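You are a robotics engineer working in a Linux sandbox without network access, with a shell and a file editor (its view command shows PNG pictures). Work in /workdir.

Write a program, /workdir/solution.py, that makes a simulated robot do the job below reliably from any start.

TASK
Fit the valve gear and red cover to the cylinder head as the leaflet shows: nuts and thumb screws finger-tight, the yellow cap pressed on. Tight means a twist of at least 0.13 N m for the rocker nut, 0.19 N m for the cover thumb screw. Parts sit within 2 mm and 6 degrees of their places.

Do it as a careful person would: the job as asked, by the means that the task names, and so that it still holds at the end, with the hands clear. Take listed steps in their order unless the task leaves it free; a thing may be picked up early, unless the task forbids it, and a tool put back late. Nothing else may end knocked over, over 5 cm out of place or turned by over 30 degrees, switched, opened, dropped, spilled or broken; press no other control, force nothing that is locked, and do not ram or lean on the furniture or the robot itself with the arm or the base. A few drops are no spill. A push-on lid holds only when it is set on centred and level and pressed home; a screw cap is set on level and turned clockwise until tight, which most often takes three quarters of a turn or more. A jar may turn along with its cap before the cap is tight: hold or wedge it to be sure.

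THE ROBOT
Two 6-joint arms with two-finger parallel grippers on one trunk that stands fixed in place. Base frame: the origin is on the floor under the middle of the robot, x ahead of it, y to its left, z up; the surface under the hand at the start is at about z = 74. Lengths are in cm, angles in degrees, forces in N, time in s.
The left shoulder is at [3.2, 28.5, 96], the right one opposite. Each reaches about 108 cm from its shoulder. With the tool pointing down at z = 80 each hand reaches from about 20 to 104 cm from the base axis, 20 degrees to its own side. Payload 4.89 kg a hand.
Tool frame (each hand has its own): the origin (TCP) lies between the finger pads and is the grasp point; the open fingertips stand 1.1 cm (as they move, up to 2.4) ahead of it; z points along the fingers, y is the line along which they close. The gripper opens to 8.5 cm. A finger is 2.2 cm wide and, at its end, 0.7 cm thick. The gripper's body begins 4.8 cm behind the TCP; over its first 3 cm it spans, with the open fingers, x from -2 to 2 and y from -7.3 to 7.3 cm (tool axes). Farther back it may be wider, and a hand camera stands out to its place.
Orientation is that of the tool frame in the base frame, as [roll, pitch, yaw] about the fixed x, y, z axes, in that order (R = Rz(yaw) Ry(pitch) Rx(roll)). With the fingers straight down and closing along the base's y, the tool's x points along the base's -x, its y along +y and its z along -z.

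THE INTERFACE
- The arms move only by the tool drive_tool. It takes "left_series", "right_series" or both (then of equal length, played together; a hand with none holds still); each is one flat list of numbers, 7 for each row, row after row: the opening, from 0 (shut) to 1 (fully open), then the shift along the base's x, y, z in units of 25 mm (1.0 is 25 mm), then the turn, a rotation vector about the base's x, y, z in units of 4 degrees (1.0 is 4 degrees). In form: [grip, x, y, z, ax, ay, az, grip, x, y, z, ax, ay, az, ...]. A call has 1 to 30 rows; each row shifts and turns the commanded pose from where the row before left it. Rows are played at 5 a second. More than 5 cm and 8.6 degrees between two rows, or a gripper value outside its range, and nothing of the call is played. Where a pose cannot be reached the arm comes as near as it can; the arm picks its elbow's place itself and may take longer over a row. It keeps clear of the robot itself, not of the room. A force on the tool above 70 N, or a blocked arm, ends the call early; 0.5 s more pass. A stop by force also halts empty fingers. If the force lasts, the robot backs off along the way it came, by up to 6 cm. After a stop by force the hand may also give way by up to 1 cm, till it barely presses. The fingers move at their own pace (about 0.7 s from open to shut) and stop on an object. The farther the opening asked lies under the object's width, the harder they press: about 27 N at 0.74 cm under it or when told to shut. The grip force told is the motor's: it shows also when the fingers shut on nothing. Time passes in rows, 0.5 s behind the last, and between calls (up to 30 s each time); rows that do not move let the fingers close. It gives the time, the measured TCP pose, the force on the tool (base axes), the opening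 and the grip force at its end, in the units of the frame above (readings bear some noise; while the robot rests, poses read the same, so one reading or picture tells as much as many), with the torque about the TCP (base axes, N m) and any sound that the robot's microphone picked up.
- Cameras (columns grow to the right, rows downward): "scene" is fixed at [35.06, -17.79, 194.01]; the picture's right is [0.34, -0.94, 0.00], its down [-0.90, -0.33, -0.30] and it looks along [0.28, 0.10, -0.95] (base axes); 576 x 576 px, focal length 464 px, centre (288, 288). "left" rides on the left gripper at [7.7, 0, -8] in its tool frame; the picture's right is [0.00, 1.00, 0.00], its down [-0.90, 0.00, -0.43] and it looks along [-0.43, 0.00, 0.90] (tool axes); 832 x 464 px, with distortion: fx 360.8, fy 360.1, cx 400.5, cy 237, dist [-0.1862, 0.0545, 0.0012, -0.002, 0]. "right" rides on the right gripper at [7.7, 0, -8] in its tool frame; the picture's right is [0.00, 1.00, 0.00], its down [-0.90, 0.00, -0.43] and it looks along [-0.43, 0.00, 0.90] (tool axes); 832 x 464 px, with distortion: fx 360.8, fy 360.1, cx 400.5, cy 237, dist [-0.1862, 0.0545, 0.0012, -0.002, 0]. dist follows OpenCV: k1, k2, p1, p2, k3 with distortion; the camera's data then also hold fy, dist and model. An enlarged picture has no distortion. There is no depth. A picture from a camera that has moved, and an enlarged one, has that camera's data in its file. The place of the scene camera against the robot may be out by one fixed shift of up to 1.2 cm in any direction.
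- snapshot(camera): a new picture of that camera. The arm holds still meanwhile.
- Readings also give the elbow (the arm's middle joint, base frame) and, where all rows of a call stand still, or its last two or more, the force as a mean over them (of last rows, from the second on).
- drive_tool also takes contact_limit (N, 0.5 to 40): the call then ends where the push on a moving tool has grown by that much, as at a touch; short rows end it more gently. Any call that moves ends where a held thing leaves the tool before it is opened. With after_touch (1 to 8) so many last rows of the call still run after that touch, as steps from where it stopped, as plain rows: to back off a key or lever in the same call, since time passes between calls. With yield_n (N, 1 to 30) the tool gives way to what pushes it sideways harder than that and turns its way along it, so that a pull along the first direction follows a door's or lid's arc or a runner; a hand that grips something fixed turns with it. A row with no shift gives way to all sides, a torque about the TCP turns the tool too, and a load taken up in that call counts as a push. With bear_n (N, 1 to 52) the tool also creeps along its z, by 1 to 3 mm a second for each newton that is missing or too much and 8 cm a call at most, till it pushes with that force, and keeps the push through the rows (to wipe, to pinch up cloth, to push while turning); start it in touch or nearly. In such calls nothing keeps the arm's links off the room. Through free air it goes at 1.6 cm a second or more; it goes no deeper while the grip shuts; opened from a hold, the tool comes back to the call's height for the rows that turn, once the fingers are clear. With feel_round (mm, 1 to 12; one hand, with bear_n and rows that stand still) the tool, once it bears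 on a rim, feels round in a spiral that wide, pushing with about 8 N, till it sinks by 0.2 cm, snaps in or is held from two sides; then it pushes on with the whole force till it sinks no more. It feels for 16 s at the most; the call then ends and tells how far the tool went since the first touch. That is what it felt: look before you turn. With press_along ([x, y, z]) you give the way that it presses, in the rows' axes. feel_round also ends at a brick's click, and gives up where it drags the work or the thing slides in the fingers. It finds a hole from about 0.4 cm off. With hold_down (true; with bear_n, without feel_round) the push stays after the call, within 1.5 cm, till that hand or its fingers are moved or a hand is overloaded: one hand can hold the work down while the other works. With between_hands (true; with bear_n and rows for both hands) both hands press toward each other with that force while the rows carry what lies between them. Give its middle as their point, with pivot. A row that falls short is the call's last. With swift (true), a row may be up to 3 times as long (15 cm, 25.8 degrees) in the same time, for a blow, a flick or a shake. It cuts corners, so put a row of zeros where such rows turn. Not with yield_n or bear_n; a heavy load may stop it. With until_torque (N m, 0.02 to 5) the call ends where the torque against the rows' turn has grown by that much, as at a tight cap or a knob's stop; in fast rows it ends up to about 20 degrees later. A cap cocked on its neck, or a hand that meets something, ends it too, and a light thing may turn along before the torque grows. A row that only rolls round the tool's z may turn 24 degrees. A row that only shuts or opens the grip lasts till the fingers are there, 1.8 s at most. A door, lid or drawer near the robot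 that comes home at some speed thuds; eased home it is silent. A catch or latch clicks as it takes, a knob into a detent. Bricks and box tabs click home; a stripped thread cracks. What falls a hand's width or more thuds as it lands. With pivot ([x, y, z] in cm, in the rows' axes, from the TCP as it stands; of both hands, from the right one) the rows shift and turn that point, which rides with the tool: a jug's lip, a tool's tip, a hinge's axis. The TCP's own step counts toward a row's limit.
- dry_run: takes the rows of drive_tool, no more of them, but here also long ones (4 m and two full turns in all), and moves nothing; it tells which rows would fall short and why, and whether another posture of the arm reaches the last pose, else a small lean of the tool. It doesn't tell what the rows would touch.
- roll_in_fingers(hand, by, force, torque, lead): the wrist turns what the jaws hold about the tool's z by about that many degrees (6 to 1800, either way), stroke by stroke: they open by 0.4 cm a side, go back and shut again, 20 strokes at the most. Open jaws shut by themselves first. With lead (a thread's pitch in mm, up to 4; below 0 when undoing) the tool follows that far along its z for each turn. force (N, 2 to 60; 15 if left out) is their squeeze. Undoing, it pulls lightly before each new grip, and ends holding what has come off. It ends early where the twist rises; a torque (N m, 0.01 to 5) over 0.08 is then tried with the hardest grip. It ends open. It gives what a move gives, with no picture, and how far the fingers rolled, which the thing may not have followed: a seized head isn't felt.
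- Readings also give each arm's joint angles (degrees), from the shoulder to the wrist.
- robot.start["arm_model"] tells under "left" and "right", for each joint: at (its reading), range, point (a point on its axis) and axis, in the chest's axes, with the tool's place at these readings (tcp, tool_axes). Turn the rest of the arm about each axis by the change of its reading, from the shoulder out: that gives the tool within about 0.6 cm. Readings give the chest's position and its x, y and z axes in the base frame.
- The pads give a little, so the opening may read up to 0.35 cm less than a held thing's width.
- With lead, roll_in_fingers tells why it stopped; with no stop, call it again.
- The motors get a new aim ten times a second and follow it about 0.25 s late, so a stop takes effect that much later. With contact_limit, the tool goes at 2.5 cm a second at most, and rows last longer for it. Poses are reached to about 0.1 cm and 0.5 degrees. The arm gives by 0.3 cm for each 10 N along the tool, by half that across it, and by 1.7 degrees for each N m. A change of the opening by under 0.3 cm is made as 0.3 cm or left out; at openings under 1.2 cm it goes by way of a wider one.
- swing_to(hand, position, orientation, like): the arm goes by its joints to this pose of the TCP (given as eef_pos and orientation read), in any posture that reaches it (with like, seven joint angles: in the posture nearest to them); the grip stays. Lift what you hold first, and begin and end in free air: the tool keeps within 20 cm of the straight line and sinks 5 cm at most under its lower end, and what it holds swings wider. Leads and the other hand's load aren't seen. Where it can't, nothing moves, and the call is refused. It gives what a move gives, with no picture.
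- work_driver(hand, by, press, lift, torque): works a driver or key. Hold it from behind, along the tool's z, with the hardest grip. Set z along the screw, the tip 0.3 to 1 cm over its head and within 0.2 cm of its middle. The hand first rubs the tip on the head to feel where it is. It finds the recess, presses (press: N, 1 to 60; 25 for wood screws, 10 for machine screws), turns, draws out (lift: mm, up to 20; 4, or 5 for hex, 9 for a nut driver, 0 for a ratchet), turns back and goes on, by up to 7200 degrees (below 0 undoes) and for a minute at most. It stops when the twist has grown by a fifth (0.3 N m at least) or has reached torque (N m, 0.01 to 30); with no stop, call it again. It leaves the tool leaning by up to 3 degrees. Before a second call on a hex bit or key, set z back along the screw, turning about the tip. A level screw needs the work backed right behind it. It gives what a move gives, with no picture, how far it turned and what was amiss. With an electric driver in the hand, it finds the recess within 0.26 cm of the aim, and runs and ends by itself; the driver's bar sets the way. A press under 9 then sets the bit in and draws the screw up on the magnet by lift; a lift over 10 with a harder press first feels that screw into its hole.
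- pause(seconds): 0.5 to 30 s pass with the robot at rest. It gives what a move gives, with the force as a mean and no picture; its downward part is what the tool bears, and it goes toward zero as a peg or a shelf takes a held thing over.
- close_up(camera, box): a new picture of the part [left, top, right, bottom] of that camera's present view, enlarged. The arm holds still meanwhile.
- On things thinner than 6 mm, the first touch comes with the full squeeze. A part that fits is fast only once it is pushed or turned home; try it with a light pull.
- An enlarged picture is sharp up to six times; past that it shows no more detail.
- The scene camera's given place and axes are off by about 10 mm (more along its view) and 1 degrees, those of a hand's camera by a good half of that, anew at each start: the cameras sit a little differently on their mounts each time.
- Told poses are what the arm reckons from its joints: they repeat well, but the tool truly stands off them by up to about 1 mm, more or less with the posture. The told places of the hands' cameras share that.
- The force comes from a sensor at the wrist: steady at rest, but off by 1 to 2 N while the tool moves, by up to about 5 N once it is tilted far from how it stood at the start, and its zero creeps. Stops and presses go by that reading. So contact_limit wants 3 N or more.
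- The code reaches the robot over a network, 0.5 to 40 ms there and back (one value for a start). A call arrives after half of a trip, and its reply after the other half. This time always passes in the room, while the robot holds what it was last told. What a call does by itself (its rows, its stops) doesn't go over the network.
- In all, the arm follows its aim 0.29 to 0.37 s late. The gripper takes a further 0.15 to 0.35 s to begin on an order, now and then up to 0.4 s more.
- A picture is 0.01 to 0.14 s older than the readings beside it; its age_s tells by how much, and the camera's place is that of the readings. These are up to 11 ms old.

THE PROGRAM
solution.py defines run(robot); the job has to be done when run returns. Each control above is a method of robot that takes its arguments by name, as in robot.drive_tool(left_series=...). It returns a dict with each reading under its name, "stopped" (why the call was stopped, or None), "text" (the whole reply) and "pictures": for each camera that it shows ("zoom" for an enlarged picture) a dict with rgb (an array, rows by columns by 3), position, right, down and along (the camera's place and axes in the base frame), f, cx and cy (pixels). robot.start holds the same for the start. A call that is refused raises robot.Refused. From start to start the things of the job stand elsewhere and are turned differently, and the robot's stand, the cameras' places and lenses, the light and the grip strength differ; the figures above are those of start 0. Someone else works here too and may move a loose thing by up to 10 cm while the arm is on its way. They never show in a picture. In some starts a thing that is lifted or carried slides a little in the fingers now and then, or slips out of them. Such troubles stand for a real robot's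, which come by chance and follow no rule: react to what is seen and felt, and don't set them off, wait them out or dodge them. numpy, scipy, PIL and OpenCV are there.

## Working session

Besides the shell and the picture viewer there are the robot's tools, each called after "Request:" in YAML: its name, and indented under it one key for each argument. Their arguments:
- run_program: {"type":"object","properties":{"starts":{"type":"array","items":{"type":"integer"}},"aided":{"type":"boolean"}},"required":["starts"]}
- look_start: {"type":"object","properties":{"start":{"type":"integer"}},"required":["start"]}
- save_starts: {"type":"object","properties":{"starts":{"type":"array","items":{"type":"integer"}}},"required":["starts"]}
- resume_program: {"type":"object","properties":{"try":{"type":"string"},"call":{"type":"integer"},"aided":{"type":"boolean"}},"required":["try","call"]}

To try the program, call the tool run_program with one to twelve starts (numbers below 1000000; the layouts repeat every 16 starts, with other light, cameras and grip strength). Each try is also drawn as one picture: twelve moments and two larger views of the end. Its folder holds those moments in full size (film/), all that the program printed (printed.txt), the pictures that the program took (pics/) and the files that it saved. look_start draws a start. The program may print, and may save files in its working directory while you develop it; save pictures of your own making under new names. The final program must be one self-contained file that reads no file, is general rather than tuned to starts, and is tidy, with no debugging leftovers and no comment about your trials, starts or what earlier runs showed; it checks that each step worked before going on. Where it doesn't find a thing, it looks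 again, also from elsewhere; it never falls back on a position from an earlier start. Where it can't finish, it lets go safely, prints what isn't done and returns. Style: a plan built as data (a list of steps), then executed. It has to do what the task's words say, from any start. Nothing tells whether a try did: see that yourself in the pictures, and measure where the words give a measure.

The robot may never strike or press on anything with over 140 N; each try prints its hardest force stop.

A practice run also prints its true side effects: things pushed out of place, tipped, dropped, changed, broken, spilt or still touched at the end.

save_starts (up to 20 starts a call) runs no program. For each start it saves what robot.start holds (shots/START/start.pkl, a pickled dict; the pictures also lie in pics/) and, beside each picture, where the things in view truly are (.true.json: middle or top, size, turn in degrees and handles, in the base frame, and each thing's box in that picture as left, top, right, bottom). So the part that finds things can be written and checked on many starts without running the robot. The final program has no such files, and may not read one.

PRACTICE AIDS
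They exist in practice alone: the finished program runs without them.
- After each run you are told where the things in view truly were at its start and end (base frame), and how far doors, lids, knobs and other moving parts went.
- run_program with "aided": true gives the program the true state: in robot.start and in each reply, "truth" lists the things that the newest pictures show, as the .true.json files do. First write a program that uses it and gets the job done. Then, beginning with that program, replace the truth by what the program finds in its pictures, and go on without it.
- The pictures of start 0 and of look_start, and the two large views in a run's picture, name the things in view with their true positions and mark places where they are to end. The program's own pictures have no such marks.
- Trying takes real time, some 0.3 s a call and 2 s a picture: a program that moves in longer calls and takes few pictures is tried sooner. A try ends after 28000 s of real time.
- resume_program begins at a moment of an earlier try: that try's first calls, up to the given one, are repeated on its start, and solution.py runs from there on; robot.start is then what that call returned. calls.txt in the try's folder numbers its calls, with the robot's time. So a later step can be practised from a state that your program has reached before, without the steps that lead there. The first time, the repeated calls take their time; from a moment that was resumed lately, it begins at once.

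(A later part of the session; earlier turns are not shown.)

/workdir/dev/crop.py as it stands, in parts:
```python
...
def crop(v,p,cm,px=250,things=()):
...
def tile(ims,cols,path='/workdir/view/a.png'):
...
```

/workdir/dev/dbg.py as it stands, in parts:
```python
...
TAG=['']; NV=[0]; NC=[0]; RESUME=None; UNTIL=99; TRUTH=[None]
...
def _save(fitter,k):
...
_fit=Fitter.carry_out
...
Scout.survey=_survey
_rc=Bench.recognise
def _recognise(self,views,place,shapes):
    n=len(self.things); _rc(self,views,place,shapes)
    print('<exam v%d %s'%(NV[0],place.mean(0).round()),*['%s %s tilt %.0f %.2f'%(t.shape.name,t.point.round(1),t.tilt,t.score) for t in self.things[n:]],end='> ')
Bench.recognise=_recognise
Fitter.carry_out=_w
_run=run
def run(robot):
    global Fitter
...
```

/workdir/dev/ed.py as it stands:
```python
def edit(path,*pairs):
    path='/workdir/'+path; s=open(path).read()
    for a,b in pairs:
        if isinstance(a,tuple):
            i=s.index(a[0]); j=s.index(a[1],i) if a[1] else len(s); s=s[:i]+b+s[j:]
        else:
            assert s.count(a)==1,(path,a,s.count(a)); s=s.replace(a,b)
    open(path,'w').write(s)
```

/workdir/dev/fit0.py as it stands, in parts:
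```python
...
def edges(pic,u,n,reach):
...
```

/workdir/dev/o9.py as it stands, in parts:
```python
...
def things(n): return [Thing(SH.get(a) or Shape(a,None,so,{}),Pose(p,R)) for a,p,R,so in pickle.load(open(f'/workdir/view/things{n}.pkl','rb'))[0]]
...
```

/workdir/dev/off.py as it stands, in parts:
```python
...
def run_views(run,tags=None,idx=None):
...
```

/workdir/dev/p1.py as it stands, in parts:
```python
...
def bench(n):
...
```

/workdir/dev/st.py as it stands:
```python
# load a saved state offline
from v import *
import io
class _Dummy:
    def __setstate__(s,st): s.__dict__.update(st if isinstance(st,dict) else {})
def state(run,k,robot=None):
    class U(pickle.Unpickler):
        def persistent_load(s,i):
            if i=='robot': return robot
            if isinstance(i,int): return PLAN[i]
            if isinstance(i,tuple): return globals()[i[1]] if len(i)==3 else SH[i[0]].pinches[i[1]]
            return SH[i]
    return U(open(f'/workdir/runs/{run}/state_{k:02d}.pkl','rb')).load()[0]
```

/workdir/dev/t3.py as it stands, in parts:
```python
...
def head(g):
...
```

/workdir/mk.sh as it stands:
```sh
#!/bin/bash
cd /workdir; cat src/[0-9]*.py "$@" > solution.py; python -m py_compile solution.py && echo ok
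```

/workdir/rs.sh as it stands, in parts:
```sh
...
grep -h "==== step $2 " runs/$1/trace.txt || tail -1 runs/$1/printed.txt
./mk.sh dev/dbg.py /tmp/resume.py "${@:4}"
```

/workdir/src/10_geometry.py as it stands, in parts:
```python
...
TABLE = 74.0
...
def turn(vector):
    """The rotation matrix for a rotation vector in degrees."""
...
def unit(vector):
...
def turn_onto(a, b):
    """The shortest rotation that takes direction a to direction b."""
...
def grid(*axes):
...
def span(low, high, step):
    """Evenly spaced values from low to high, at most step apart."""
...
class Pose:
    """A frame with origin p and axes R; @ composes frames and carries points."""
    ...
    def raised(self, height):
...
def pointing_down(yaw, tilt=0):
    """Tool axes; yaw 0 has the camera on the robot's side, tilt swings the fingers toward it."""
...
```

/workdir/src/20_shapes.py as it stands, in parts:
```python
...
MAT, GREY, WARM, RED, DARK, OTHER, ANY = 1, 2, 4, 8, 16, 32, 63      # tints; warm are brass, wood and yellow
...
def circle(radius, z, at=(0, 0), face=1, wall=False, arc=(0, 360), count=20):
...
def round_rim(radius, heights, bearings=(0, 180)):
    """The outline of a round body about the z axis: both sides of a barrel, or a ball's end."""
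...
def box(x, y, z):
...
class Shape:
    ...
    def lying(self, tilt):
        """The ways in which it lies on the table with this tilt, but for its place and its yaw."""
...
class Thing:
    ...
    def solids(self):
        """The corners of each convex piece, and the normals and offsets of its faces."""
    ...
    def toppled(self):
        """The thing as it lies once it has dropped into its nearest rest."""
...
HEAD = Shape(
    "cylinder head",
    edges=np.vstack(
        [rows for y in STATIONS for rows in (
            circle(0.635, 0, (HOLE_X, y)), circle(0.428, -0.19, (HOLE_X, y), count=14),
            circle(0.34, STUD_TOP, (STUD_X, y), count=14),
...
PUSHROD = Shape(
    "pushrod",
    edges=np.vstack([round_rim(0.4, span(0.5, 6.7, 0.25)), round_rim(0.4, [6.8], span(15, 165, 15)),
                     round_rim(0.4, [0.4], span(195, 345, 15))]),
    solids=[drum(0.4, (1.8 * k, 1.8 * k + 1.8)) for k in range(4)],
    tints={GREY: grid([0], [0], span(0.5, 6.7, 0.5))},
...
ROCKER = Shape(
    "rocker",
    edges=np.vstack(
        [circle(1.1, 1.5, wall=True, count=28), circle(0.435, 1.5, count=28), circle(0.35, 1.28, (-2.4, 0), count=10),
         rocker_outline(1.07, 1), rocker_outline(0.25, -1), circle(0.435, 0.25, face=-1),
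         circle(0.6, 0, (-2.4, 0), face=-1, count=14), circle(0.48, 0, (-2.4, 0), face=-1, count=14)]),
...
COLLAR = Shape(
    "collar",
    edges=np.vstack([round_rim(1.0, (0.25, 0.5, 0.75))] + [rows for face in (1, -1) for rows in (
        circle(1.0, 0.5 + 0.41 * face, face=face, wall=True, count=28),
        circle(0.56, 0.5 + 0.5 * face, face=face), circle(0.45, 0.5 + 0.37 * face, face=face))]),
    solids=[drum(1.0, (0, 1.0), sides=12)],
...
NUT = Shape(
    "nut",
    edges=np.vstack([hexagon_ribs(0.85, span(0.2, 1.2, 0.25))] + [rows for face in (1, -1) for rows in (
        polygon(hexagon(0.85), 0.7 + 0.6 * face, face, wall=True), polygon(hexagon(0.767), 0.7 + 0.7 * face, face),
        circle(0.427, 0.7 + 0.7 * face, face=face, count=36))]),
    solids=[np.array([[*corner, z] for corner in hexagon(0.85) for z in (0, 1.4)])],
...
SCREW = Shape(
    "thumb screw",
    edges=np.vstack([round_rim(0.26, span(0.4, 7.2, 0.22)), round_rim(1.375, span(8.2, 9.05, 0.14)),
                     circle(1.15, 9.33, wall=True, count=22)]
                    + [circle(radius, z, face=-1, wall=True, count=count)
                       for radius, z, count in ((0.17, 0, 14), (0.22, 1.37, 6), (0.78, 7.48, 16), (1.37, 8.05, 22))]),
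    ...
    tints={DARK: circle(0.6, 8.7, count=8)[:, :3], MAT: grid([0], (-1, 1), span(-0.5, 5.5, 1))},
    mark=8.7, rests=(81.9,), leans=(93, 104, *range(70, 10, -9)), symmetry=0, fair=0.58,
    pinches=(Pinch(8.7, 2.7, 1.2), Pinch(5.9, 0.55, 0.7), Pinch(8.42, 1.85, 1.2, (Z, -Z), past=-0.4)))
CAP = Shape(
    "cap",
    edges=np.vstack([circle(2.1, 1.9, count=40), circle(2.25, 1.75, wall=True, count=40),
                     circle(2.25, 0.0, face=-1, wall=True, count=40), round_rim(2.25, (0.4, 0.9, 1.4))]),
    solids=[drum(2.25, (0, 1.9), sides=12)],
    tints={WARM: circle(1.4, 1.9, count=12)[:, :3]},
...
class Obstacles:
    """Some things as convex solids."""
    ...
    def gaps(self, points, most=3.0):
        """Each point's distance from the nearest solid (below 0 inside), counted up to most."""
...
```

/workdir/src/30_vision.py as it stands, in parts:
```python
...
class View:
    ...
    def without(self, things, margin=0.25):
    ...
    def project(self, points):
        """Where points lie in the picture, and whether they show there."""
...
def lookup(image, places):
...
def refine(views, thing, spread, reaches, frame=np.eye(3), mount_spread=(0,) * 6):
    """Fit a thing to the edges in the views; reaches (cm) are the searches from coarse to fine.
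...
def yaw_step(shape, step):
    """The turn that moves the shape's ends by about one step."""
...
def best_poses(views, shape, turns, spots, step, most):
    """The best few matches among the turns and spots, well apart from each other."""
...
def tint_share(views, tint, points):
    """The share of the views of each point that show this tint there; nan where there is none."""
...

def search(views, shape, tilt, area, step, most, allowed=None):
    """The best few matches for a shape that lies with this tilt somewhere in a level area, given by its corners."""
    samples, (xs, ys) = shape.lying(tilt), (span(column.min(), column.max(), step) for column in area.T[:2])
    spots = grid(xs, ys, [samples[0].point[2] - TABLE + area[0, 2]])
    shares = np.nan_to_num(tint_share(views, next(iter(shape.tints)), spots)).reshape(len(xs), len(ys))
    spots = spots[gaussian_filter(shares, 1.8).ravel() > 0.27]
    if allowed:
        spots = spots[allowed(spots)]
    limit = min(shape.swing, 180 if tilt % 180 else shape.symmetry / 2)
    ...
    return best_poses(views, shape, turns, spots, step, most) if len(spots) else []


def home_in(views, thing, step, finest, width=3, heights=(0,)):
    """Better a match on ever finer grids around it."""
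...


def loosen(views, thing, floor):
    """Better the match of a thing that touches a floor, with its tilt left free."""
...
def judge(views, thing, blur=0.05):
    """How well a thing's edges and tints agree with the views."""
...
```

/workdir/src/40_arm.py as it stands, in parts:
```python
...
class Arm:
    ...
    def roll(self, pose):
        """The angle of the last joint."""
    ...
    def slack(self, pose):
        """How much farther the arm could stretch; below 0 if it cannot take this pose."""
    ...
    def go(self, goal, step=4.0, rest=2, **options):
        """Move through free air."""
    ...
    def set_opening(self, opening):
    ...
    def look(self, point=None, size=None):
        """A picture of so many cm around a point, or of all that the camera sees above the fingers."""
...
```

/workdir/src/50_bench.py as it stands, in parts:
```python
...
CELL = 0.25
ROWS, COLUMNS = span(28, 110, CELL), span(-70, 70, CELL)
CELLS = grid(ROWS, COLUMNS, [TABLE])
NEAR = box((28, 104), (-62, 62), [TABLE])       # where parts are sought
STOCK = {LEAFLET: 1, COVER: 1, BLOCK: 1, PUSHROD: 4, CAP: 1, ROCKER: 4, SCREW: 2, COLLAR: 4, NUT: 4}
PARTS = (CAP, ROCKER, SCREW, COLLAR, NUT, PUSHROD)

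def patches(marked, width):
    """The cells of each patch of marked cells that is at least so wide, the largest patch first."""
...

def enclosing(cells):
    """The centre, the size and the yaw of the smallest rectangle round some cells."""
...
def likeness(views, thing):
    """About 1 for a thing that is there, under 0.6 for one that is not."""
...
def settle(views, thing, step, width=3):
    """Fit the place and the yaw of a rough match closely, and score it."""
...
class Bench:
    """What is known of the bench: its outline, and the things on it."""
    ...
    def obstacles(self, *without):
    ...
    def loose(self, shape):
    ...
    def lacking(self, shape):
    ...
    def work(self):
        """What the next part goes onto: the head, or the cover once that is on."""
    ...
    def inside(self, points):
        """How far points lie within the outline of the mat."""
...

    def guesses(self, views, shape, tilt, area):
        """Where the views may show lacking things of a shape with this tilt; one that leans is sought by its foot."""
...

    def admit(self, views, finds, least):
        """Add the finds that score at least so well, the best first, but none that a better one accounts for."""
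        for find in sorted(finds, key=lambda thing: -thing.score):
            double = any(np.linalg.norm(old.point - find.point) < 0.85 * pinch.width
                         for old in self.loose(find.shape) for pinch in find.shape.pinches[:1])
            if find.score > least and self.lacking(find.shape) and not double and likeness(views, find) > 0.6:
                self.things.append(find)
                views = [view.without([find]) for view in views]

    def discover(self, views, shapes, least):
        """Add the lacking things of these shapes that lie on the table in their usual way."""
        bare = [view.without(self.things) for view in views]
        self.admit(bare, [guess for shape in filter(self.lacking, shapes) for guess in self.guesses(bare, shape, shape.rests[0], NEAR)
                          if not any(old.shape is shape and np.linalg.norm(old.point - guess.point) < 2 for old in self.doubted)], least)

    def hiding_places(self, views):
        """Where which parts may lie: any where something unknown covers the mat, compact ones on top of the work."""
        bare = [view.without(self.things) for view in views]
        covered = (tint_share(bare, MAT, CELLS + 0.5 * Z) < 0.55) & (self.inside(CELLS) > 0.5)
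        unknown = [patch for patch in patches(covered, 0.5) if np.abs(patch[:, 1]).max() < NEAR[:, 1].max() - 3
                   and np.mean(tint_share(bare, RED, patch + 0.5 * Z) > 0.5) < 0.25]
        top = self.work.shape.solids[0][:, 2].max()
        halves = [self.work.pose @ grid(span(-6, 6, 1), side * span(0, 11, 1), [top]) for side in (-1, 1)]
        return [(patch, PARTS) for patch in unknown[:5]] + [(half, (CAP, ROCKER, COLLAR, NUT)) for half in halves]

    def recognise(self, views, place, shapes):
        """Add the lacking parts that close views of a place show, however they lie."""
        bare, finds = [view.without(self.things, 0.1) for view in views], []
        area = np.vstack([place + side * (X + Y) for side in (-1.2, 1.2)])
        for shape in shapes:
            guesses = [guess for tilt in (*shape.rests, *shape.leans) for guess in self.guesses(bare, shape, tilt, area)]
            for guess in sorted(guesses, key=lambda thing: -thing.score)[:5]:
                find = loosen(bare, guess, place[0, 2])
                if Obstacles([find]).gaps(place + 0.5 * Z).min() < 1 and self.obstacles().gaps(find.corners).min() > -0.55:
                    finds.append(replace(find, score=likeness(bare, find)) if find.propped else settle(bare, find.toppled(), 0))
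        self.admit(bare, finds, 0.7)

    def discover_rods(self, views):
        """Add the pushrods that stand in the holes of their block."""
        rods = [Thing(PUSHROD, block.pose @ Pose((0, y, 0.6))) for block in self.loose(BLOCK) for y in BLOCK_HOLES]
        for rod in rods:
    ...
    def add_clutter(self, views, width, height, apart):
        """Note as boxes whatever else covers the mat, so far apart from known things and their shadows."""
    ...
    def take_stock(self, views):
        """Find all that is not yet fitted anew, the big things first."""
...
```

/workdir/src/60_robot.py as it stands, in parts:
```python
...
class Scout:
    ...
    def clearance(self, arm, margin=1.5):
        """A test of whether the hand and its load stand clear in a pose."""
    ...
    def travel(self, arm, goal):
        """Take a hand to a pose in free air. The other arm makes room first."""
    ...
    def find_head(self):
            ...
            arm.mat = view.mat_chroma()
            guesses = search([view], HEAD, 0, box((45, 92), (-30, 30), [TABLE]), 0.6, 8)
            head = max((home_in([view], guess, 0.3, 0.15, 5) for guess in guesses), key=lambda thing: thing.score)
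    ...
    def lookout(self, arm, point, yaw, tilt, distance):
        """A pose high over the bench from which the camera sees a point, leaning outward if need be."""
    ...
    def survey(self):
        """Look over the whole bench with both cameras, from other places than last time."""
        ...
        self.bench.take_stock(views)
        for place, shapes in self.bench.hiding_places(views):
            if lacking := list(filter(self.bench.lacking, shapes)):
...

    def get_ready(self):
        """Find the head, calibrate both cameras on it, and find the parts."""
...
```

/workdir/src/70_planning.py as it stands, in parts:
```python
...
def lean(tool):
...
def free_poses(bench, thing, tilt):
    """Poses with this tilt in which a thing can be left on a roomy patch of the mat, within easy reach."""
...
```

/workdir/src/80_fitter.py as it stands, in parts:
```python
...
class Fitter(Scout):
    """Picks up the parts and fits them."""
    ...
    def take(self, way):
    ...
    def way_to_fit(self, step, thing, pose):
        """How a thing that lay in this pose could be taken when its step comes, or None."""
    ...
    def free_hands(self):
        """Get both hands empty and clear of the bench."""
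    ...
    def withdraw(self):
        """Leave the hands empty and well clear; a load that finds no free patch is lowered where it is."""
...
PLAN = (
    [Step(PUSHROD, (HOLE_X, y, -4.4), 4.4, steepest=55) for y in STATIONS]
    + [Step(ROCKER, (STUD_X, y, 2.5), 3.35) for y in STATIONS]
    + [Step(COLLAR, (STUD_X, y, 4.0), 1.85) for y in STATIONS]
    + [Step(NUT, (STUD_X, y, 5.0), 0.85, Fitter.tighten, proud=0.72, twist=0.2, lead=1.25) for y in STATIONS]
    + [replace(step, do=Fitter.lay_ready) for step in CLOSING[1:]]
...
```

View /workdir/view/a.png

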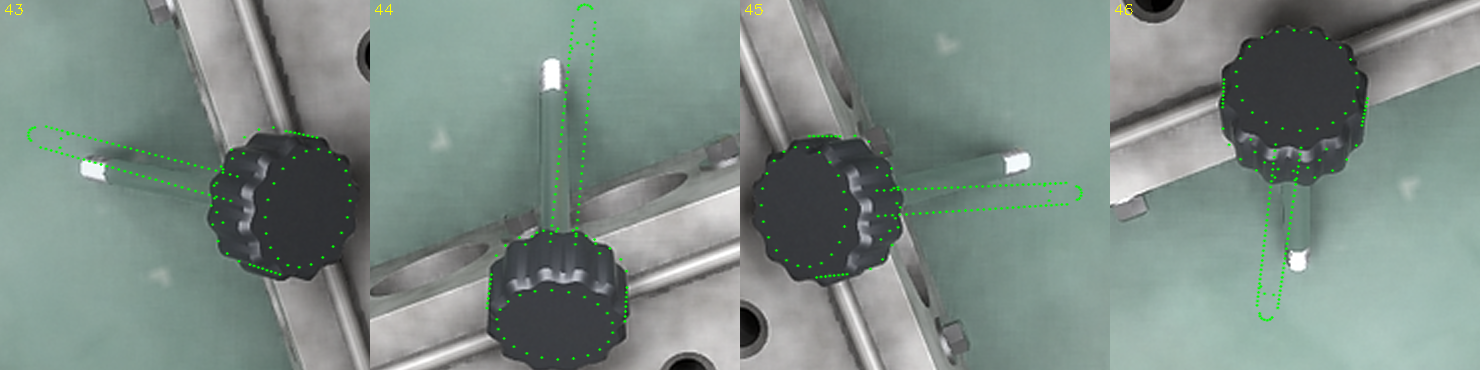

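```bash
cd /workdir/dev; cat > q.py <<'E'
from cases import *
run='024_start56'; f=state(run,0); B=f.bench; bad=B.things[[k for k,t in enumerate(B.things) if t.shape is SCREW][-1]]; B.things.remove(bad)
V=run_views(run,idx=range(43,47)); bare=[v.without(B.things,.1) for v in V]
M=replace(SCREW,mark=.3)
for step in (.48,.25):
  for tilt in (16,20,25,30,34):
    g=search(bare,M,tilt,box((57,59),(-2,0),[TABLE]),step,1)[0]; h=home_in(bare,g,step/2,.06); h=replace(h,shape=SCREW)
    print(step,tilt,g.pose.p,replace(g,shape=SCREW).point,'%.2f'%g.score,h.pose.p,h.point,'%.2f'%likeness(bare,h))
E
export OMP_NUM_THREADS=1 OPENBLAS_NUM_THREADS=1; python q.py
```

```text
0.48 16 [58.16 -1.93 74.07] [59.4  -3.98 82.43] 0.29 [59.06 -2.47 74.07] [60.2  -4.58 82.43] 0.27
0.48 20 [58.15 -1.91 74.09] [59.69 -4.45 82.26] 0.33 [58.87 -2.09 74.09] [60.35 -4.67 82.26] 0.28
0.48 25 [58.12 -1.9  74.11] [60.44 -4.75 81.99] 0.32 [58.18 -1.84 74.11] [60.57 -4.64 81.99] 0.29
0.48 30 [58.54 -1.46 74.12] [60.27 -5.45 81.66] 0.31 [58.6  -1.28 74.12] [60.46 -5.21 81.66] 0.27
0.48 34 [58.12 -1.05 74.14] [60.36 -5.37 81.35] 0.28 [58.11 -0.88 74.14] [60.64 -5.03 81.35] 0.25
0.25 16 [58.42 -1.99 74.07] [60.79 -2.33 82.43] 0.22 [58.86 -2.11 74.07] [61.23 -2.41 82.43] 0.27
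0.25 20 [58.15 -1.73 74.09] [61.06 -2.36 82.26] 0.27 [58.4  -1.72 74.09] [61.28 -2.49 82.26] 0.41
0.25 25 [57.38 -1.21 74.11] [60.87 -2.37 81.99] 0.28 [57.75 -1.34 74.11] [61.25 -2.47 81.99] 0.50
0.25 30 [57.11 -1.21 74.12] [61.28 -2.43 81.66] 0.32 [57.17 -1.14 74.12] [61.31 -2.48 81.66] 0.59
0.25 34 [57.35 -0.42 74.14] [61.7  -2.6  81.35] 0.27 [56.98 -0.23 74.14] [61.27 -2.53 81.35] 0.46
```

```bash
cd /workdir/dev; cat > q.py <<'E'
from cases import *
run='024_start56'; f=state(run,0); B=f.bench; bad=B.things[[k for k,t in enumerate(B.things) if t.shape is SCREW][-1]]; B.things.remove(bad)
V=run_views(run,idx=range(43,47)); bare=[v.without(B.things,.1) for v in V]
P=grid(span(57,59,.05),span(-2,0,.05),span(74,76,.1)); br=sum(lookup(cv2.GaussianBlur(v.rgb[...,0].astype(float),(0,0),3),v.project(P)[0]) for v in V); tip=P[br.argmax()]; print(tip)
ax=unit(np.array([61.28,-2.48,81.8])-tip); t=Thing(SCREW,Pose(tip-.7*ax,turn_onto(Z,ax))); t=refine(bare,t,(.3,.3,.3,3,3,0),(.2,.12,.08)); print(t.pose.p,t.point,t.tilt,likeness(bare,t),B.obstacles().gaps(t.corners).min())
for name,sl in (('shaft',slice(10,64)),('tip',slice(0,10)),('knobside',slice(64,80)),('top',slice(80,102)),('rest',slice(102,None))):
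    s=replace(SCREW,edges=SCREW.edges[sl]); print(name,[round(float(judge([v],Thing(s,t.pose),.1)[0]),2) for v in bare])
tile([crop(v,t.middle,8,370,[t]) for v in V],4)
E
export OMP_NUM_THREADS=1 OPENBLAS_NUM_THREADS=1; python q.py
```

```text
[57.6 -1.3 74.8]
[57.47 -1.24 74.01] [61.23 -2.45 81.76] 27.020437090019584 0.6172052182816057 0.34823493732507416
shaft [0.22, 0.27, 0.12, -0.15]
tip [0.28, 0.6, 0.38, 0.07]
knobside [0.6, 0.86, 0.66, 0.9]
top [0.49, 0.63, 0.52, 0.47]
rest [0.51, 0.5, 0.51, 0.39]
```

View /workdir/view/a.png

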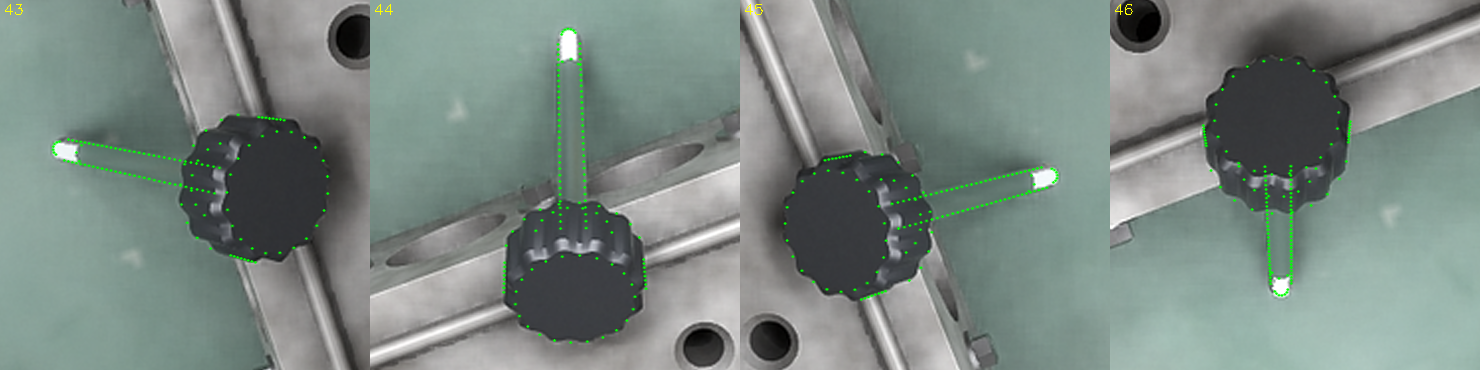

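```bash
cd /workdir/dev; python - <<'E'
from ed import edit
edit('src/20_shapes.py',("round_rim(0.26, span(0.4, 7.2, 0.22)), round_rim(1.375, span(8.2, 9.05, 0.14)),\n                     circle(1.15, 9.33, wall=True, count=22)]",
"round_rim(0.24, span(0.2, 1.3, 0.14)), round_rim(0.26, span(1.7, 7.2, 0.42)),\n                     round_rim(1.375, span(8.2, 9.05, 0.12)), circle(1.15, 9.33, wall=True, count=22)]"),
("symmetry=0, fair=0.58,","symmetry=0, fair=0.55,"))
edit('src/30_vision.py',(("def search(views","def home_in"),
'''def tinted(views, shape, area, step):
    """Those points of an area of the table over which the views show the first tint of a shape."""
    xs, ys = (span(*ends, step) for ends in area)
    points = grid(xs, ys, [TABLE])
    shares = tint_share(views, next(iter(shape.tints)), points + (shape.lying(shape.rests[0])[0].point[2] - TABLE) * Z)
    return points[gaussian_filter(np.nan_to_num(shares).reshape(len(xs), len(ys)), 1.8).ravel() > 0.27]


def search(views, shape, tilt, points, step, most, obstacles=Obstacles([])):
    """The best few matches for a shape that lies with this tilt, its mark over one of these points of a floor."""
    samples, limit = shape.lying(tilt), min(shape.swing, 180 if tilt % 180 else shape.symmetry / 2)
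    turns = [turn(yaw * Z) @ sample.pose.R for sample in samples for yaw in span(-limit, limit, yaw_step(shape, step))]
    spots = points + (samples[0].point[2] - TABLE) * Z
    spots = spots[obstacles.gaps(spots) > 0]
    return best_poses(views, shape, turns, spots, step, most) if len(spots) else []


'''))
edit('src/50_bench.py',
("NEAR = box((28, 104), (-62, 62), [TABLE])       # where parts are sought","NEAR = ((28, 104), (-60, 60))       # where parts are sought"),
(("def patches(","def enclosing"),
'''def patches(marked, width, rim=0.0):
    """The cells of each patch of marked cells that is at least so wide, with a rim round it; the largest first."""
    image = marked.reshape(len(ROWS), len(COLUMNS)).astype(np.uint8)
    image = cv2.morphologyEx(image, cv2.MORPH_OPEN, np.ones([round(width / CELL)] * 2))
    count, labels = cv2.connectedComponents(cv2.dilate(image, np.ones([1 + round(2 * rim / CELL)] * 2)))
    return sorted((CELLS[labels.ravel() == label] for label in range(1, count)), key=len, reverse=True)


'''),
(("    def guesses(self","    def discover_rods"),
'''    def admit(self, views, finds, least):
        """Add the finds that score at least so well, the best first, but none that a better one accounts for."""
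        for find in sorted(finds, key=lambda thing: -thing.score):
            double = any(np.linalg.norm(old.point - find.point) < 0.85 * pinch.width
                         for old in self.loose(find.shape) for pinch in find.shape.pinches[:1])
            if (find.score > least and self.lacking(find.shape) and not double
                    and self.obstacles().gaps(find.corners).min() > -0.6 and likeness(views, find) > 0.7 * least):
                self.things.append(find)
                views[:] = [view.without([find]) for view in views]

    def discover(self, views, shapes, least):
        """Add the lacking things of these shapes that lie on the mat in their usual way."""
        bare, finds = [view.without(self.things) for view in views], []
        for shape in filter(self.lacking, shapes):
            step = np.clip(shape.radius / 18, 0.25, 0.9)
            points = tinted(bare, shape, NEAR, step)
            for guess in search(bare, shape, shape.rests[0], points[self.inside(points) > 0], step,
                                2 * self.lacking(shape) + 3, self.obstacles()):
                if not any(old.shape is shape and np.linalg.norm(old.point - guess.point) < 2 for old in self.doubted):
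                    finds.append(settle(bare, guess, step / 2))
        self.admit(bare, finds, least)

    def hiding_places(self, views):
        """Where which parts may lie: any where something unknown covers the mat, compact ones on top of the work."""
        bare = [view.without(self.things) for view in views]
        covered = (tint_share(bare, MAT, CELLS + 0.5 * Z) < 0.55) & (self.inside(CELLS) > 0.5)
        unknown = [patch for patch in patches(covered, 0.5, 0.5) if np.abs(patch[:, 1]).max() < NEAR[1][1]
                   and np.mean(tint_share(bare, RED, patch + 0.5 * Z) > 0.5) < 0.15]
        top = self.work.shape.solids[0][:, 2].max()
        halves = [self.work.pose @ grid(span(-6, 6, CELL), side * span(0, 11.5, CELL), [top]) for side in (-1, 1)]
        return [(patch, PARTS) for patch in unknown[:5]] + [(half, (CAP, ROCKER, COLLAR, NUT)) for half in halves]

    def recognise(self, views, place, shape):
        """How close views may show a part at a place, however it lies; one that leans is sought by its foot."""
        guesses, finds = [], []
        for tilt in (*shape.rests, *shape.leans):
            model = replace(shape, mark=0.5) if tilt in shape.leans and tilt < 90 else shape
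            guesses += [home_in(views, guess, CELL / 2, CELL / 2, 2) for guess in search(views, model, tilt, place, CELL, 2, self.obstacles())]
        for guess in sorted(guesses, key=lambda thing: -thing.score)[:6]:
            find = replace(loosen(views, guess, place[0, 2]), shape=shape)
            if Obstacles([find]).gaps(place + 0.5 * Z).min() < 0.2:
                finds.append(replace(find, score=likeness(views, find)) if find.propped else settle(views, find.toppled(), 0))
        return finds

'''))
edit('src/60_robot.py',
("search([view], HEAD, 0, box((45, 92), (-30, 30), [TABLE]), 0.6, 8)","search([view], HEAD, 0, tinted([view], HEAD, ((45, 92), (-30, 30)), 0.6), 0.6, 8)"),
(("        for place, shapes in self.bench.hiding_places","    def get_ready"),
'''        self.seek_tumbled(self.bench.hiding_places(views))
        self.bench.add_clutter(views, 0.75, 2, 3)

    def seek_tumbled(self, places):
        """Look closely for lacking parts that have tumbled or lean on something; weak finds wait for better ones."""
        weak = []
        for place, shapes in places:
            shapes = list(filter(self.bench.lacking, shapes))
            views = self.look_round(place, shapes) if shapes else []
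            if len(views) > 1:
                finds = [find for shape in shapes for find in self.bench.recognise(views, place, shape)]
                self.bench.admit(views, finds, 0.85)
                weak += [(find, views) for find in finds]
        for find, views in sorted(weak, key=lambda pair: -pair[0].score):
            self.bench.admit(views, [find], 0.6)

    def look_round(self, place, shapes):
        """Views of a place from all sides that leave room for these shapes, without what is known."""
        point = (place.min(0) + place.max(0)) / 2 + Z
        size = max(np.ptp(place, axis=0).max() + 4, *(2.2 * shape.radius for shape in shapes))
        arm, views = max(self.arms, key=lambda arm: arm.sign * point[1]), []
        for yaw in (110, 20, -70, -160):
            if pose := self.lookout(arm, point, yaw * arm.sign, -4, 32):
                self.travel(arm, pose)
                views.append(arm.look(point, size).without(self.bench.things, 0.1))
        return views

'''))
edit('dev/dbg.py',(("_rc=Bench.recognise","Fitter.carry_out=_w"),'''_rc=Bench.recognise
def _recognise(self,views,place,shape):
    F=_rc(self,views,place,shape)
    print('<exam v%d %s'%(NV[0],place.mean(0).round()),*['%s %s tilt %.0f %.2f'%(t.shape.name,t.point.round(1),t.tilt,t.score) for t in sorted(F,key=lambda t:-t.score)[:1]],end='> ')
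    with open('exams.pkl','ab') as f: _pk.dump(([v.index for v in views],place,shape.name,[(t.pose.p,t.pose.R,t.score) for t in F],[(t.shape.name,t.pose.p,t.pose.R,t.shape.solids) for t in self.things]),f)
    return F
Bench.recognise=_recognise
'''))
E
cat > q.py <<'E'
from cases import *
for run,idx,at,k in (('024_start56',range(43,47),(58,-1.1),-1),('024_start51',range(40,44),(37,21),-1),('024_start61',range(39,43),(79,-3),-1)):
    f=state(run,0); B=f.bench; S=run_views(run,['survey']); B.take_stock(S); H=B.hiding_places(S)
    print(run,[s.name for s in STOCK for _ in range(B.lacking(s))],[(p.mean(0)[:2].round(1),len(p)) for p,_ in H[:-2]],[round(float(t.score),2) for t in B.loose(SCREW)])
    place=min((p for p,_ in H),key=lambda p:np.linalg.norm(p.mean(0)[:2]-at))
    V=[v.without(B.things,.1) for v in run_views(run,idx=idx)]; t0=time.time()
    for t in B.recognise(V,place,SCREW): print('  ',t.point,t.pose.p,'%.0f %.2f'%(t.tilt,t.score))
    print(time.time()-t0)
E
export OMP_NUM_THREADS=1 OPENBLAS_NUM_THREADS=1; python q.py
```

```text
024_start56 ['thumb screw'] [(array([ 65. , -25.7]), 70), (array([58. , -1.1]), 42)] [1.04]
   [61.22 -2.43 81.86] [57.46 -1.25 74.11] 27 0.75
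   [61.26 -2.47 81.36] [56.86 -0.42 74.14] 34 0.56
   [61.22 -2.43 81.86] [57.47 -1.24 74.11] 27 0.75
   [62.22 -5.89 79.73] [57.46 -1.17 74.18] 50 0.35
   [63.44 -5.01 80.25] [58.09 -1.81 74.18] 46 0.56
   [63.35  0.03 80.41] [57.44 -1.28 74.17] 44 0.48
7.0619494915008545
024_start51 ['thumb screw'] [(array([37.9, 20.6]), 268), (array([ 44.5, -29. ]), 73), (array([ 65.2, -25.9]), 66), (array([ 58. , -38.3]), 59), (array([42.5, 16.5]), 58)] [0.89]
   [37.11 20.99 75.39] [42.97 14.56 75.36] 90 0.98
   [37.06 21.04 75.44] [42.92 14.65 74.65] 85 0.94
   [37.15 20.95 75.41] [43.06 14.59 75.91] 93 1.02
   [35.45 22.   75.41] [42.09 16.39 75.79] 93 0.62
   [41.82 17.24 81.44] [37.9  19.9  74.14] 33 0.59
   [37.17 21.36 81.81] [39.64 18.15 74.12] 28 0.59
16.214537382125854
024_start61 ['thumb screw'] [(array([79.2, -2.9]), 378), (array([ 84.5, -39.6]), 83), (array([54.4,  0.4]), 36), (array([54.1,  3.4]), 36), (array([ 74.1, -29.9]), 36)] [1.03]
   [77.77 -5.73 75.47] [81.51  2.03 74.25] 82 0.97
   [78.45 -5.86 76.23] [81.43  2.06 74.21] 77 0.99
   [78.41 -5.92 76.12] [81.41  2.03 74.25] 78 0.98
   [78.39 -5.6  78.02] [81.02  1.76 74.22] 64 0.76
   [78.66 -5.57 79.66] [80.65  0.9  74.19] 51 0.74
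   [78.9  -4.85 80.55] [80.63  0.8  74.17] 43 0.73
22.447628021240234
```

```bash
cd /workdir/dev; python - <<'E'
from ed import edit
edit('src/50_bench.py',(("            if Obstacles([find]).gaps(place","        return finds"),
'''            if Obstacles([find]).gaps(place + 0.5 * Z).min() > 0.2:
                continue
            afloat = self.obstacles().gaps(find.skin).min() > 0.6
            finds.append(replace(find, score=likeness(views, find) - 0.1 * afloat) if find.propped else settle(views, find.toppled(), 0))
'''))
E
cat > drop.py <<'E'

# ---- drop test
ROUNDS=[(ROCKER,COLLAR,NUT,CAP),(ROCKER,PUSHROD,NUT,COLLAR)]
def _drop(self,shape,rng,tilt=None):
    step=next(s for s in PLAN if s.shape is shape)
    for thing in rng.permutation(self.bench.loose(shape)):
        if way:=self.way_to_fit(step,thing,thing.pose): break
    else: return print('no way',shape.name)
    self.take(replace(way,thing=thing)); arm=way.arm
    clear=self.clearance(arm)
    for _ in range(200):
        spot=rng.choice(free_poses(self.bench,arm.held,shape.rests[0])).p
        goal=Pose(spot+rng.uniform(5,9)*Z,pointing_down(rng.uniform(-180,180),rng.choice([-1,1])*rng.uniform(50,80)))
        if clear(goal) and arm.slack(goal.raised(10))>2 and abs(arm.roll(goal))<120 and arm.sign*spot[1]>-5: break
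    else: goal=arm.aim
    self.travel(arm,goal); arm.load=None; arm.set_opening(8.5); arm.go(arm.aim.raised(8))
    self.bench.things.append(Thing(Shape('clutter',None,[box((-4,4),(-4,4),(0,2))],{}),Pose((*goal.p[:2],TABLE))))
    print('dropped',shape.name,goal.p.round())
_take=Fitter.take
def _tk(self,way):
    print('{take %s tilt %.0f pinch %.1f lean %.0f v%d}'%(way.thing.shape.name,way.thing.tilt,way.pinch.width,lean(way.tool),NV[0]),end=' '); _take(self,way)
Fitter.take=_tk
def _run(robot):
    f=Fitter(robot); f.get_ready(); rng=np.random.default_rng(int(f.bench.head.pose.p[0]*1000)); TAG[0]='t:'
    for k,shapes in enumerate(ROUNDS):
        _save(f,2*k); print('ROUND',k,'call',NC[0])
        for shape in shapes:
            try: _drop(f,shape,rng)
            except Trouble as e: print('drop failed',e); f.free_hands()
        _save(f,2*k+1); print('call',NC[0]); f.survey()
        for shape in shapes:
            step=replace(next(s for s in PLAN if s.shape is shape),do=Fitter.lay_ready)
            if f.bench.lacking(shape): print('LOST',shape.name); continue
            try: _fit(f,step)
            except Trouble as e: print('FAILED',e)
            print('=>',shape.name,[(round(t.tilt),bool(f.way_to_fit(step,t,t.pose))) for t in f.bench.loose(shape) if t.tilt>1 or not f.way_to_fit(step,t,t.pose)])
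    f.survey(); f.withdraw()
E
cd ..; ./mk.sh dev/dbg.py dev/drop.py
```

```text
ok
```

Request:
run_program:
  starts: [55,62]
  aided: true

```text
start 55: the program ran to its end; ended at 3310 s after 1127 calls; force stops 0; side effects: none; picture: runs/025_start55/film.png
truly, at the start (base frame, cm): pushrod middle [67.3, 28.3, 78.2], turned -93.0 degrees; rocker arm middle [79.2, 29.0, 74.7], turned -160.0 degrees; pivot collar middle [39.1, 1.1, 74.5], turned 152.0 degrees; pushrod middle [67.1, 24.3, 78.2], turned -93.0 degrees; rocker arm middle [81.5, 19.6, 74.7], turned -39.0 degrees; pivot collar middle [46.3, -7.6, 74.5], turned -97.0 degrees; pushrod middle [66.9, 20.3, 78.2], turned -93.0 degrees; rocker arm middle [52.6, 31.9, 74.7], turned -88.0 degrees; pivot collar middle [60.0, 22.5, 74.5], turned 150.0 degrees; pushrod middle [66.7, 16.3, 78.2], turned -93.0 degrees; rocker arm middle [53.3, 23.6, 74.7], turned 30.0 degrees; pivot collar middle [46.8, 10.8, 74.5], turned 14.0 degrees; rocker cover middle [72.9, -44.4, 78.9], turned 51.0 degrees; rocker nut middle [63.2, -26.0, 74.7], turned 156.0 degrees; rocker nut middle [43.0, -12.5, 74.7], turned -27.0 degrees; rocker nut middle [42.5, -43.6, 74.7], turned -55.0 degrees
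truly, at the end (base frame, cm): pushrod middle [67.3, 28.3, 78.2], turned -93.0 degrees; rocker arm middle [79.2, 29.0, 74.7], turned -160.0 degrees; pivot collar middle [39.1, 1.1, 74.5], turned 152.0 degrees; pushrod middle [57.4, 36.5, 74.4], turned 158.0 degrees; rocker arm middle [40.2, 35.5, 74.7], turned -146.0 degrees; pivot collar middle [46.5, -34.0, 74.5], turned -120.0 degrees; pushrod middle [66.9, 20.3, 78.2], turned -93.0 degrees; rocker arm middle [40.7, 24.5, 75.1], turned 124.0 degrees; pivot collar middle [60.4, 23.2, 74.5], turned 163.0 degrees; pushrod middle [66.7, 16.3, 78.2], turned -93.0 degrees; rocker arm middle [53.3, 23.6, 74.7], turned 30.0 degrees; pivot collar middle [46.8, 10.8, 74.5], turned 14.0 degrees; rocker cover middle [72.9, -44.4, 78.9], turned 51.0 degrees; rocker nut middle [67.2, -29.5, 74.7], turned 94.0 degrees; rocker nut middle [43.0, -12.5, 74.7], turned -27.0 degrees; rocker nut middle [43.5, -38.5, 74.7], turned 99.0 degrees
] tilt 90 0.54> <exam v205 [ 41. -21.  74.] rocker [ 41.7 -21.5  74.8] tilt 173 0.21> <exam v209 [56. 22. 74.] rocker [53.5 23.1 75. ] tilt 3 1.01> <exam v213 [81. 29. 74.] rocker [79.1 29.6 75. ] tilt 5 0.84> <exam v217 [ 57. -14.  80.] rocker [ 62.9 -13.2  80.9] tilt 90 0.77> <exam v221 [57. -2. 80.] rocker [62.8 -2.9 80.9] tilt 90 0.80> (survey c744 v221 lacks ) {take rocker tilt 90 pinch 7.5 lean 32 v221} Trying again: a rocker is not where it was.
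<exam v242 [ 65. -16.  74.] rocker [ 65.8 -17.5  75.6] tilt 90 0.79> <exam v242 [ 65. -16.  74.] thumb screw [ 66.  -13.3  75.5] tilt 82 0.91> <exam v246 [71. -3. 74.] rocker [71.  -3.4 75.7] tilt 90 0.62> <exam v246 [71. -3. 74.] thumb screw [73.3 -2.  75.5] tilt 82 1.03> <exam v250 [41. 25. 74.] rocker [40.8 24.8 75.1] tilt 90 0.61> <exam v253 [ 65. -45.  74.] rocker [ 64.1 -46.1  75.2] tilt 90 0.34> <exam v257 [64.  6. 74.] rocker [64.7  4.8 75.3] tilt 9 0.31> <exam v261 [ 57. -14.  80.] rocker [62.9 -8.3 80.9] tilt 89 0.80> <exam v265 [57. -2. 80.] rocker [62.8 -3.2 80.9] tilt 90 0.81> (survey c878 v265 lacks ) {take rocker tilt 90 pinch 7.5 lean 32 v265} Trying again: a rocker is not where it was.
<exam v282 [ 65. -16.  74.] rocker [ 65.7 -17.2  75.4] tilt 90 0.82> <exam v282 [ 65. -16.  74.] thumb screw [ 66.  -13.3  75.5] tilt 82 0.93> <exam v286 [71. -3. 74.] rocker [69.7 -3.7 75.5] tilt 90 0.63> <exam v286 [71. -3. 74.] thumb screw [73.3 -2.  75.5] tilt 82 1.05> <exam v290 [41. 25. 74.] rocker [40.9 24.8 75.1] tilt 90 0.60> <exam v294 [ 41. -21.  74.] rocker [ 41.9 -21.7  75. ] tilt 157 0.29> <exam v298 [ 43. -24.  74.] rocker [ 42.9 -23.1  75.1] tilt 21 0.27> <exam v302 [ 57. -14.  80.] rocker [62.7 -8.9 80.9] tilt 88 0.78> <exam v306 [57. -2. 80.] rocker [62.8 -3.2 80.9] tilt 86 0.79> (survey c996 v306 lacks ) => rocker [(90, False)]
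=> pushrod [(90, True)]
=> nut []
=> collar []
<exam v326 [ 65. -16.  74.] rocker [ 65.6 -17.5  75.2] tilt 90 0.81> <exam v326 [ 65. -16.  74.] thumb screw [ 66.  -13.3  75.5] tilt 82 0.92> <exam v330 [71. -3. 74.] rocker [69.7 -3.7 75.5] tilt 90 0.64> <exam v330 [71. -3. 74.] thumb screw [73.3 -2.  75.5] tilt 82 1.02> <exam v334 [41. 25. 74.] rocker [40.9 24.7 75.1] tilt 90 0.62> <exam v338 [64.  6. 74.] rocker [64.7  5.1 74.8] tilt 173 0.29> <exam v342 [ 43. -24.  74.] rocker [ 42.9 -23.4  75.3] tilt 14 0.26> <exam v346 [ 57. -14.  80.] rocker [ 63.1 -12.9  80.9] tilt 91 0.77> <exam v350 [57. -2. 80.] rocker [62.8 -2.9 80.9] tilt 89 0.80> (survey c1124 v350 lacks )

start 62: the program ran to its end; ended at 4930 s after 1691 calls; force stops 0; side effects: none; picture: runs/025_start62/film.png
truly, at the start (base frame, cm): pushrod middle [73.0, 36.0, 78.2], turned -90.0 degrees; rocker arm middle [89.8, 38.7, 74.7], turned -5.0 degrees; pivot collar middle [73.3, 5.3, 74.5], turned 16.0 degrees; pushrod middle [73.0, 32.0, 78.2], turned -90.0 degrees; rocker arm middle [52.6, 18.0, 74.7], turned 74.0 degrees; pivot collar middle [50.5, 28.9, 74.5], turned 63.0 degrees; pushrod middle [73.0, 28.0, 78.2], turned -90.0 degrees; rocker arm middle [49.4, 0.9, 74.7], turned 126.0 degrees; pivot collar middle [64.1, 35.7, 74.5], turned -138.0 degrees; pushrod middle [73.0, 24.0, 78.2], turned -90.0 degrees; rocker arm middle [85.6, 29.2, 74.7], turned 37.0 degrees; pivot collar middle [44.9, -8.4, 74.5], turned -117.0 degrees; rocker cover middle [69.2, -39.7, 78.9], turned 148.0 degrees; rocker nut middle [55.9, -23.8, 74.7], turned 59.0 degrees; rocker nut middle [46.5, -14.9, 74.7], turned 131.0 degrees; rocker nut middle [72.2, -10.4, 74.7], turned -178.0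 degrees
truly, at the end (base frame, cm): pushrod middle [73.0, 36.0, 78.2], turned -90.0 degrees; rocker arm middle [66.0, 29.5, 75.1], turned -29.0 degrees; pivot collar middle [50.0, 20.0, 74.5], turned 20.0 degrees; pushrod middle [67.6, 20.5, 74.4], turned 11.0 degrees; rocker arm middle [51.2, -52.1, 75.1], turned 85.0 degrees; pivot collar middle [50.5, 28.9, 74.5], turned 63.0 degrees; pushrod middle [73.0, 28.0, 78.2], turned -90.0 degrees; rocker arm middle [49.4, 0.9, 74.7], turned 126.0 degrees; pivot collar middle [54.6, 16.1, 74.9], turned -156.0 degrees; pushrod middle [73.0, 24.0, 78.2], turned -90.0 degrees; rocker arm middle [85.6, 29.2, 74.7], turned 37.0 degrees; pivot collar middle [44.9, -8.4, 74.5], turned -117.0 degrees; rocker cover middle [69.2, -39.7, 78.9], turned 148.0 degrees; rocker nut middle [47.1, -15.5, 74.7], turned 53.0 degrees; rocker nut middle [49.2, -30.4, 74.7], turned 161.0 degrees; rocker nut middle [48.1, -42.0, 74.7], turned -180.0 degrees
ch 1.7 lean 8 v405} => rocker [(98, False)]
=> collar []
=> nut []
=> cap []
ROUND 1 call 1350
{take rocker tilt 0 pinch 2.4 lean 0 v409} dropped rocker [63. 38. 82.]
{take pushrod tilt 0 pinch 0.8 lean 0 v412} dropped pushrod [66. 23. 81.]
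{take nut tilt 0 pinch 1.7 lean 0 v415} dropped nut [ 48. -16.  83.]
{take collar tilt 0 pinch 2.0 lean 0 v418} dropped collar [56. 18. 82.]
call 1427
<exam v437 [66. 30. 74.] rocker [66.5 30.3 75.1] tilt 90 0.47> <exam v437 [66. 30. 74.] collar [67.4 29.3 75. ] tilt 90 0.46> <exam v441 [41. 32. 74.] rocker [39.  31.5 75.1] tilt 90 0.35> <exam v441 [41. 32. 74.] collar [38.9 32.3 75. ] tilt 90 0.34> <exam v445 [44. 29. 74.] rocker [44.1 31.9 75.3] tilt 16 0.17> <exam v445 [44. 29. 74.] collar [44.1 27.7 74.6] tilt 0 0.01> <exam v449 [55. 16. 74.] rocker [56.4 17.  74.7] tilt 180 0.33> <exam v449 [55. 16. 74.] collar [54.5 16.2 75. ] tilt 90 0.53> <exam v452 [45. 39. 74.] rocker [47.5 40.9 74.9] tilt 0 0.03> <exam v452 [45. 39. 74.] collar [45.6 40.5 75. ] tilt 90 0.02> <exam v456 [62. -9. 80.] rocker [67.9 -3.4 80.9] tilt 88 0.79> <exam v456 [62. -9. 80.] collar [56.8 -7.7 80.9] tilt 75 0.53> <exam v460 [62.  3. 80.] rocker [68.   1.9 80.9] tilt 87 0.79> <exam v460 [62.  3. 80.] collar [67.7  2.9 80.8] tilt 105 0.56> (survey c1539 v460 lacks collar) => rocker [(87, False), (88, False)]
{take thumb screw tilt 82 pinch 2.7 lean 0 v460} => pushrod [(90, False)]
=> nut []
LOST collar
<exam v484 [67. 30. 74.] rocker [62.3 32.  75.4] tilt 90 0.59> <exam v484 [67. 30. 74.] thumb screw [58.2 32.  76.1] tilt 78 0.83> <exam v484 [67. 30. 74.] collar [65.4 32.  75. ] tilt 90 0.56> <exam v488 [49. 35. 74.] rocker [47.7 33.6 75.1] tilt 90 0.64> <exam v488 [49. 35. 74.] thumb screw [51.3 34.5 75.5] tilt 82 1.09> <exam v488 [49. 35. 74.] collar [45.3 33.5 75. ] tilt 90 0.61> <exam v492 [55. 16. 74.] rocker [56.5 17.  74.7] tilt 180 0.32> <exam v492 [55. 16. 74.] collar [55.  16.2 74.9] tilt 21 0.47> <exam v495 [ 77. -58.  74.] rocker [ 76.5 -58.9  74.9] tilt 165 0.25> <exam v495 [ 77.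 -58.  74.] collar [ 76.9 -56.4  75. ] tilt 90 0.41> <exam v499 [45. -7. 74.] rocker [45.1 -6.1 74.7] tilt 180 0.29> <exam v499 [45. -7. 74.] collar [44.9 -8.4 74.8] tilt 18 0.86> <exam v503 [62. -9. 80.] rocker [67.9 -3.3 80.9] tilt 93 0.79> <exam v503 [62. -9. 80.] collar [57.  -7.4 80.8] tilt 85 0.56> <exam v507 [62.  3. 80.] rocker [67.9  1.9 80.9] tilt 90 0.77> <exam v507 [62.  3. 80.] collar [67.7  3.1 80.8] tilt 99 0.63> (survey c1688 v507 lacks )
```

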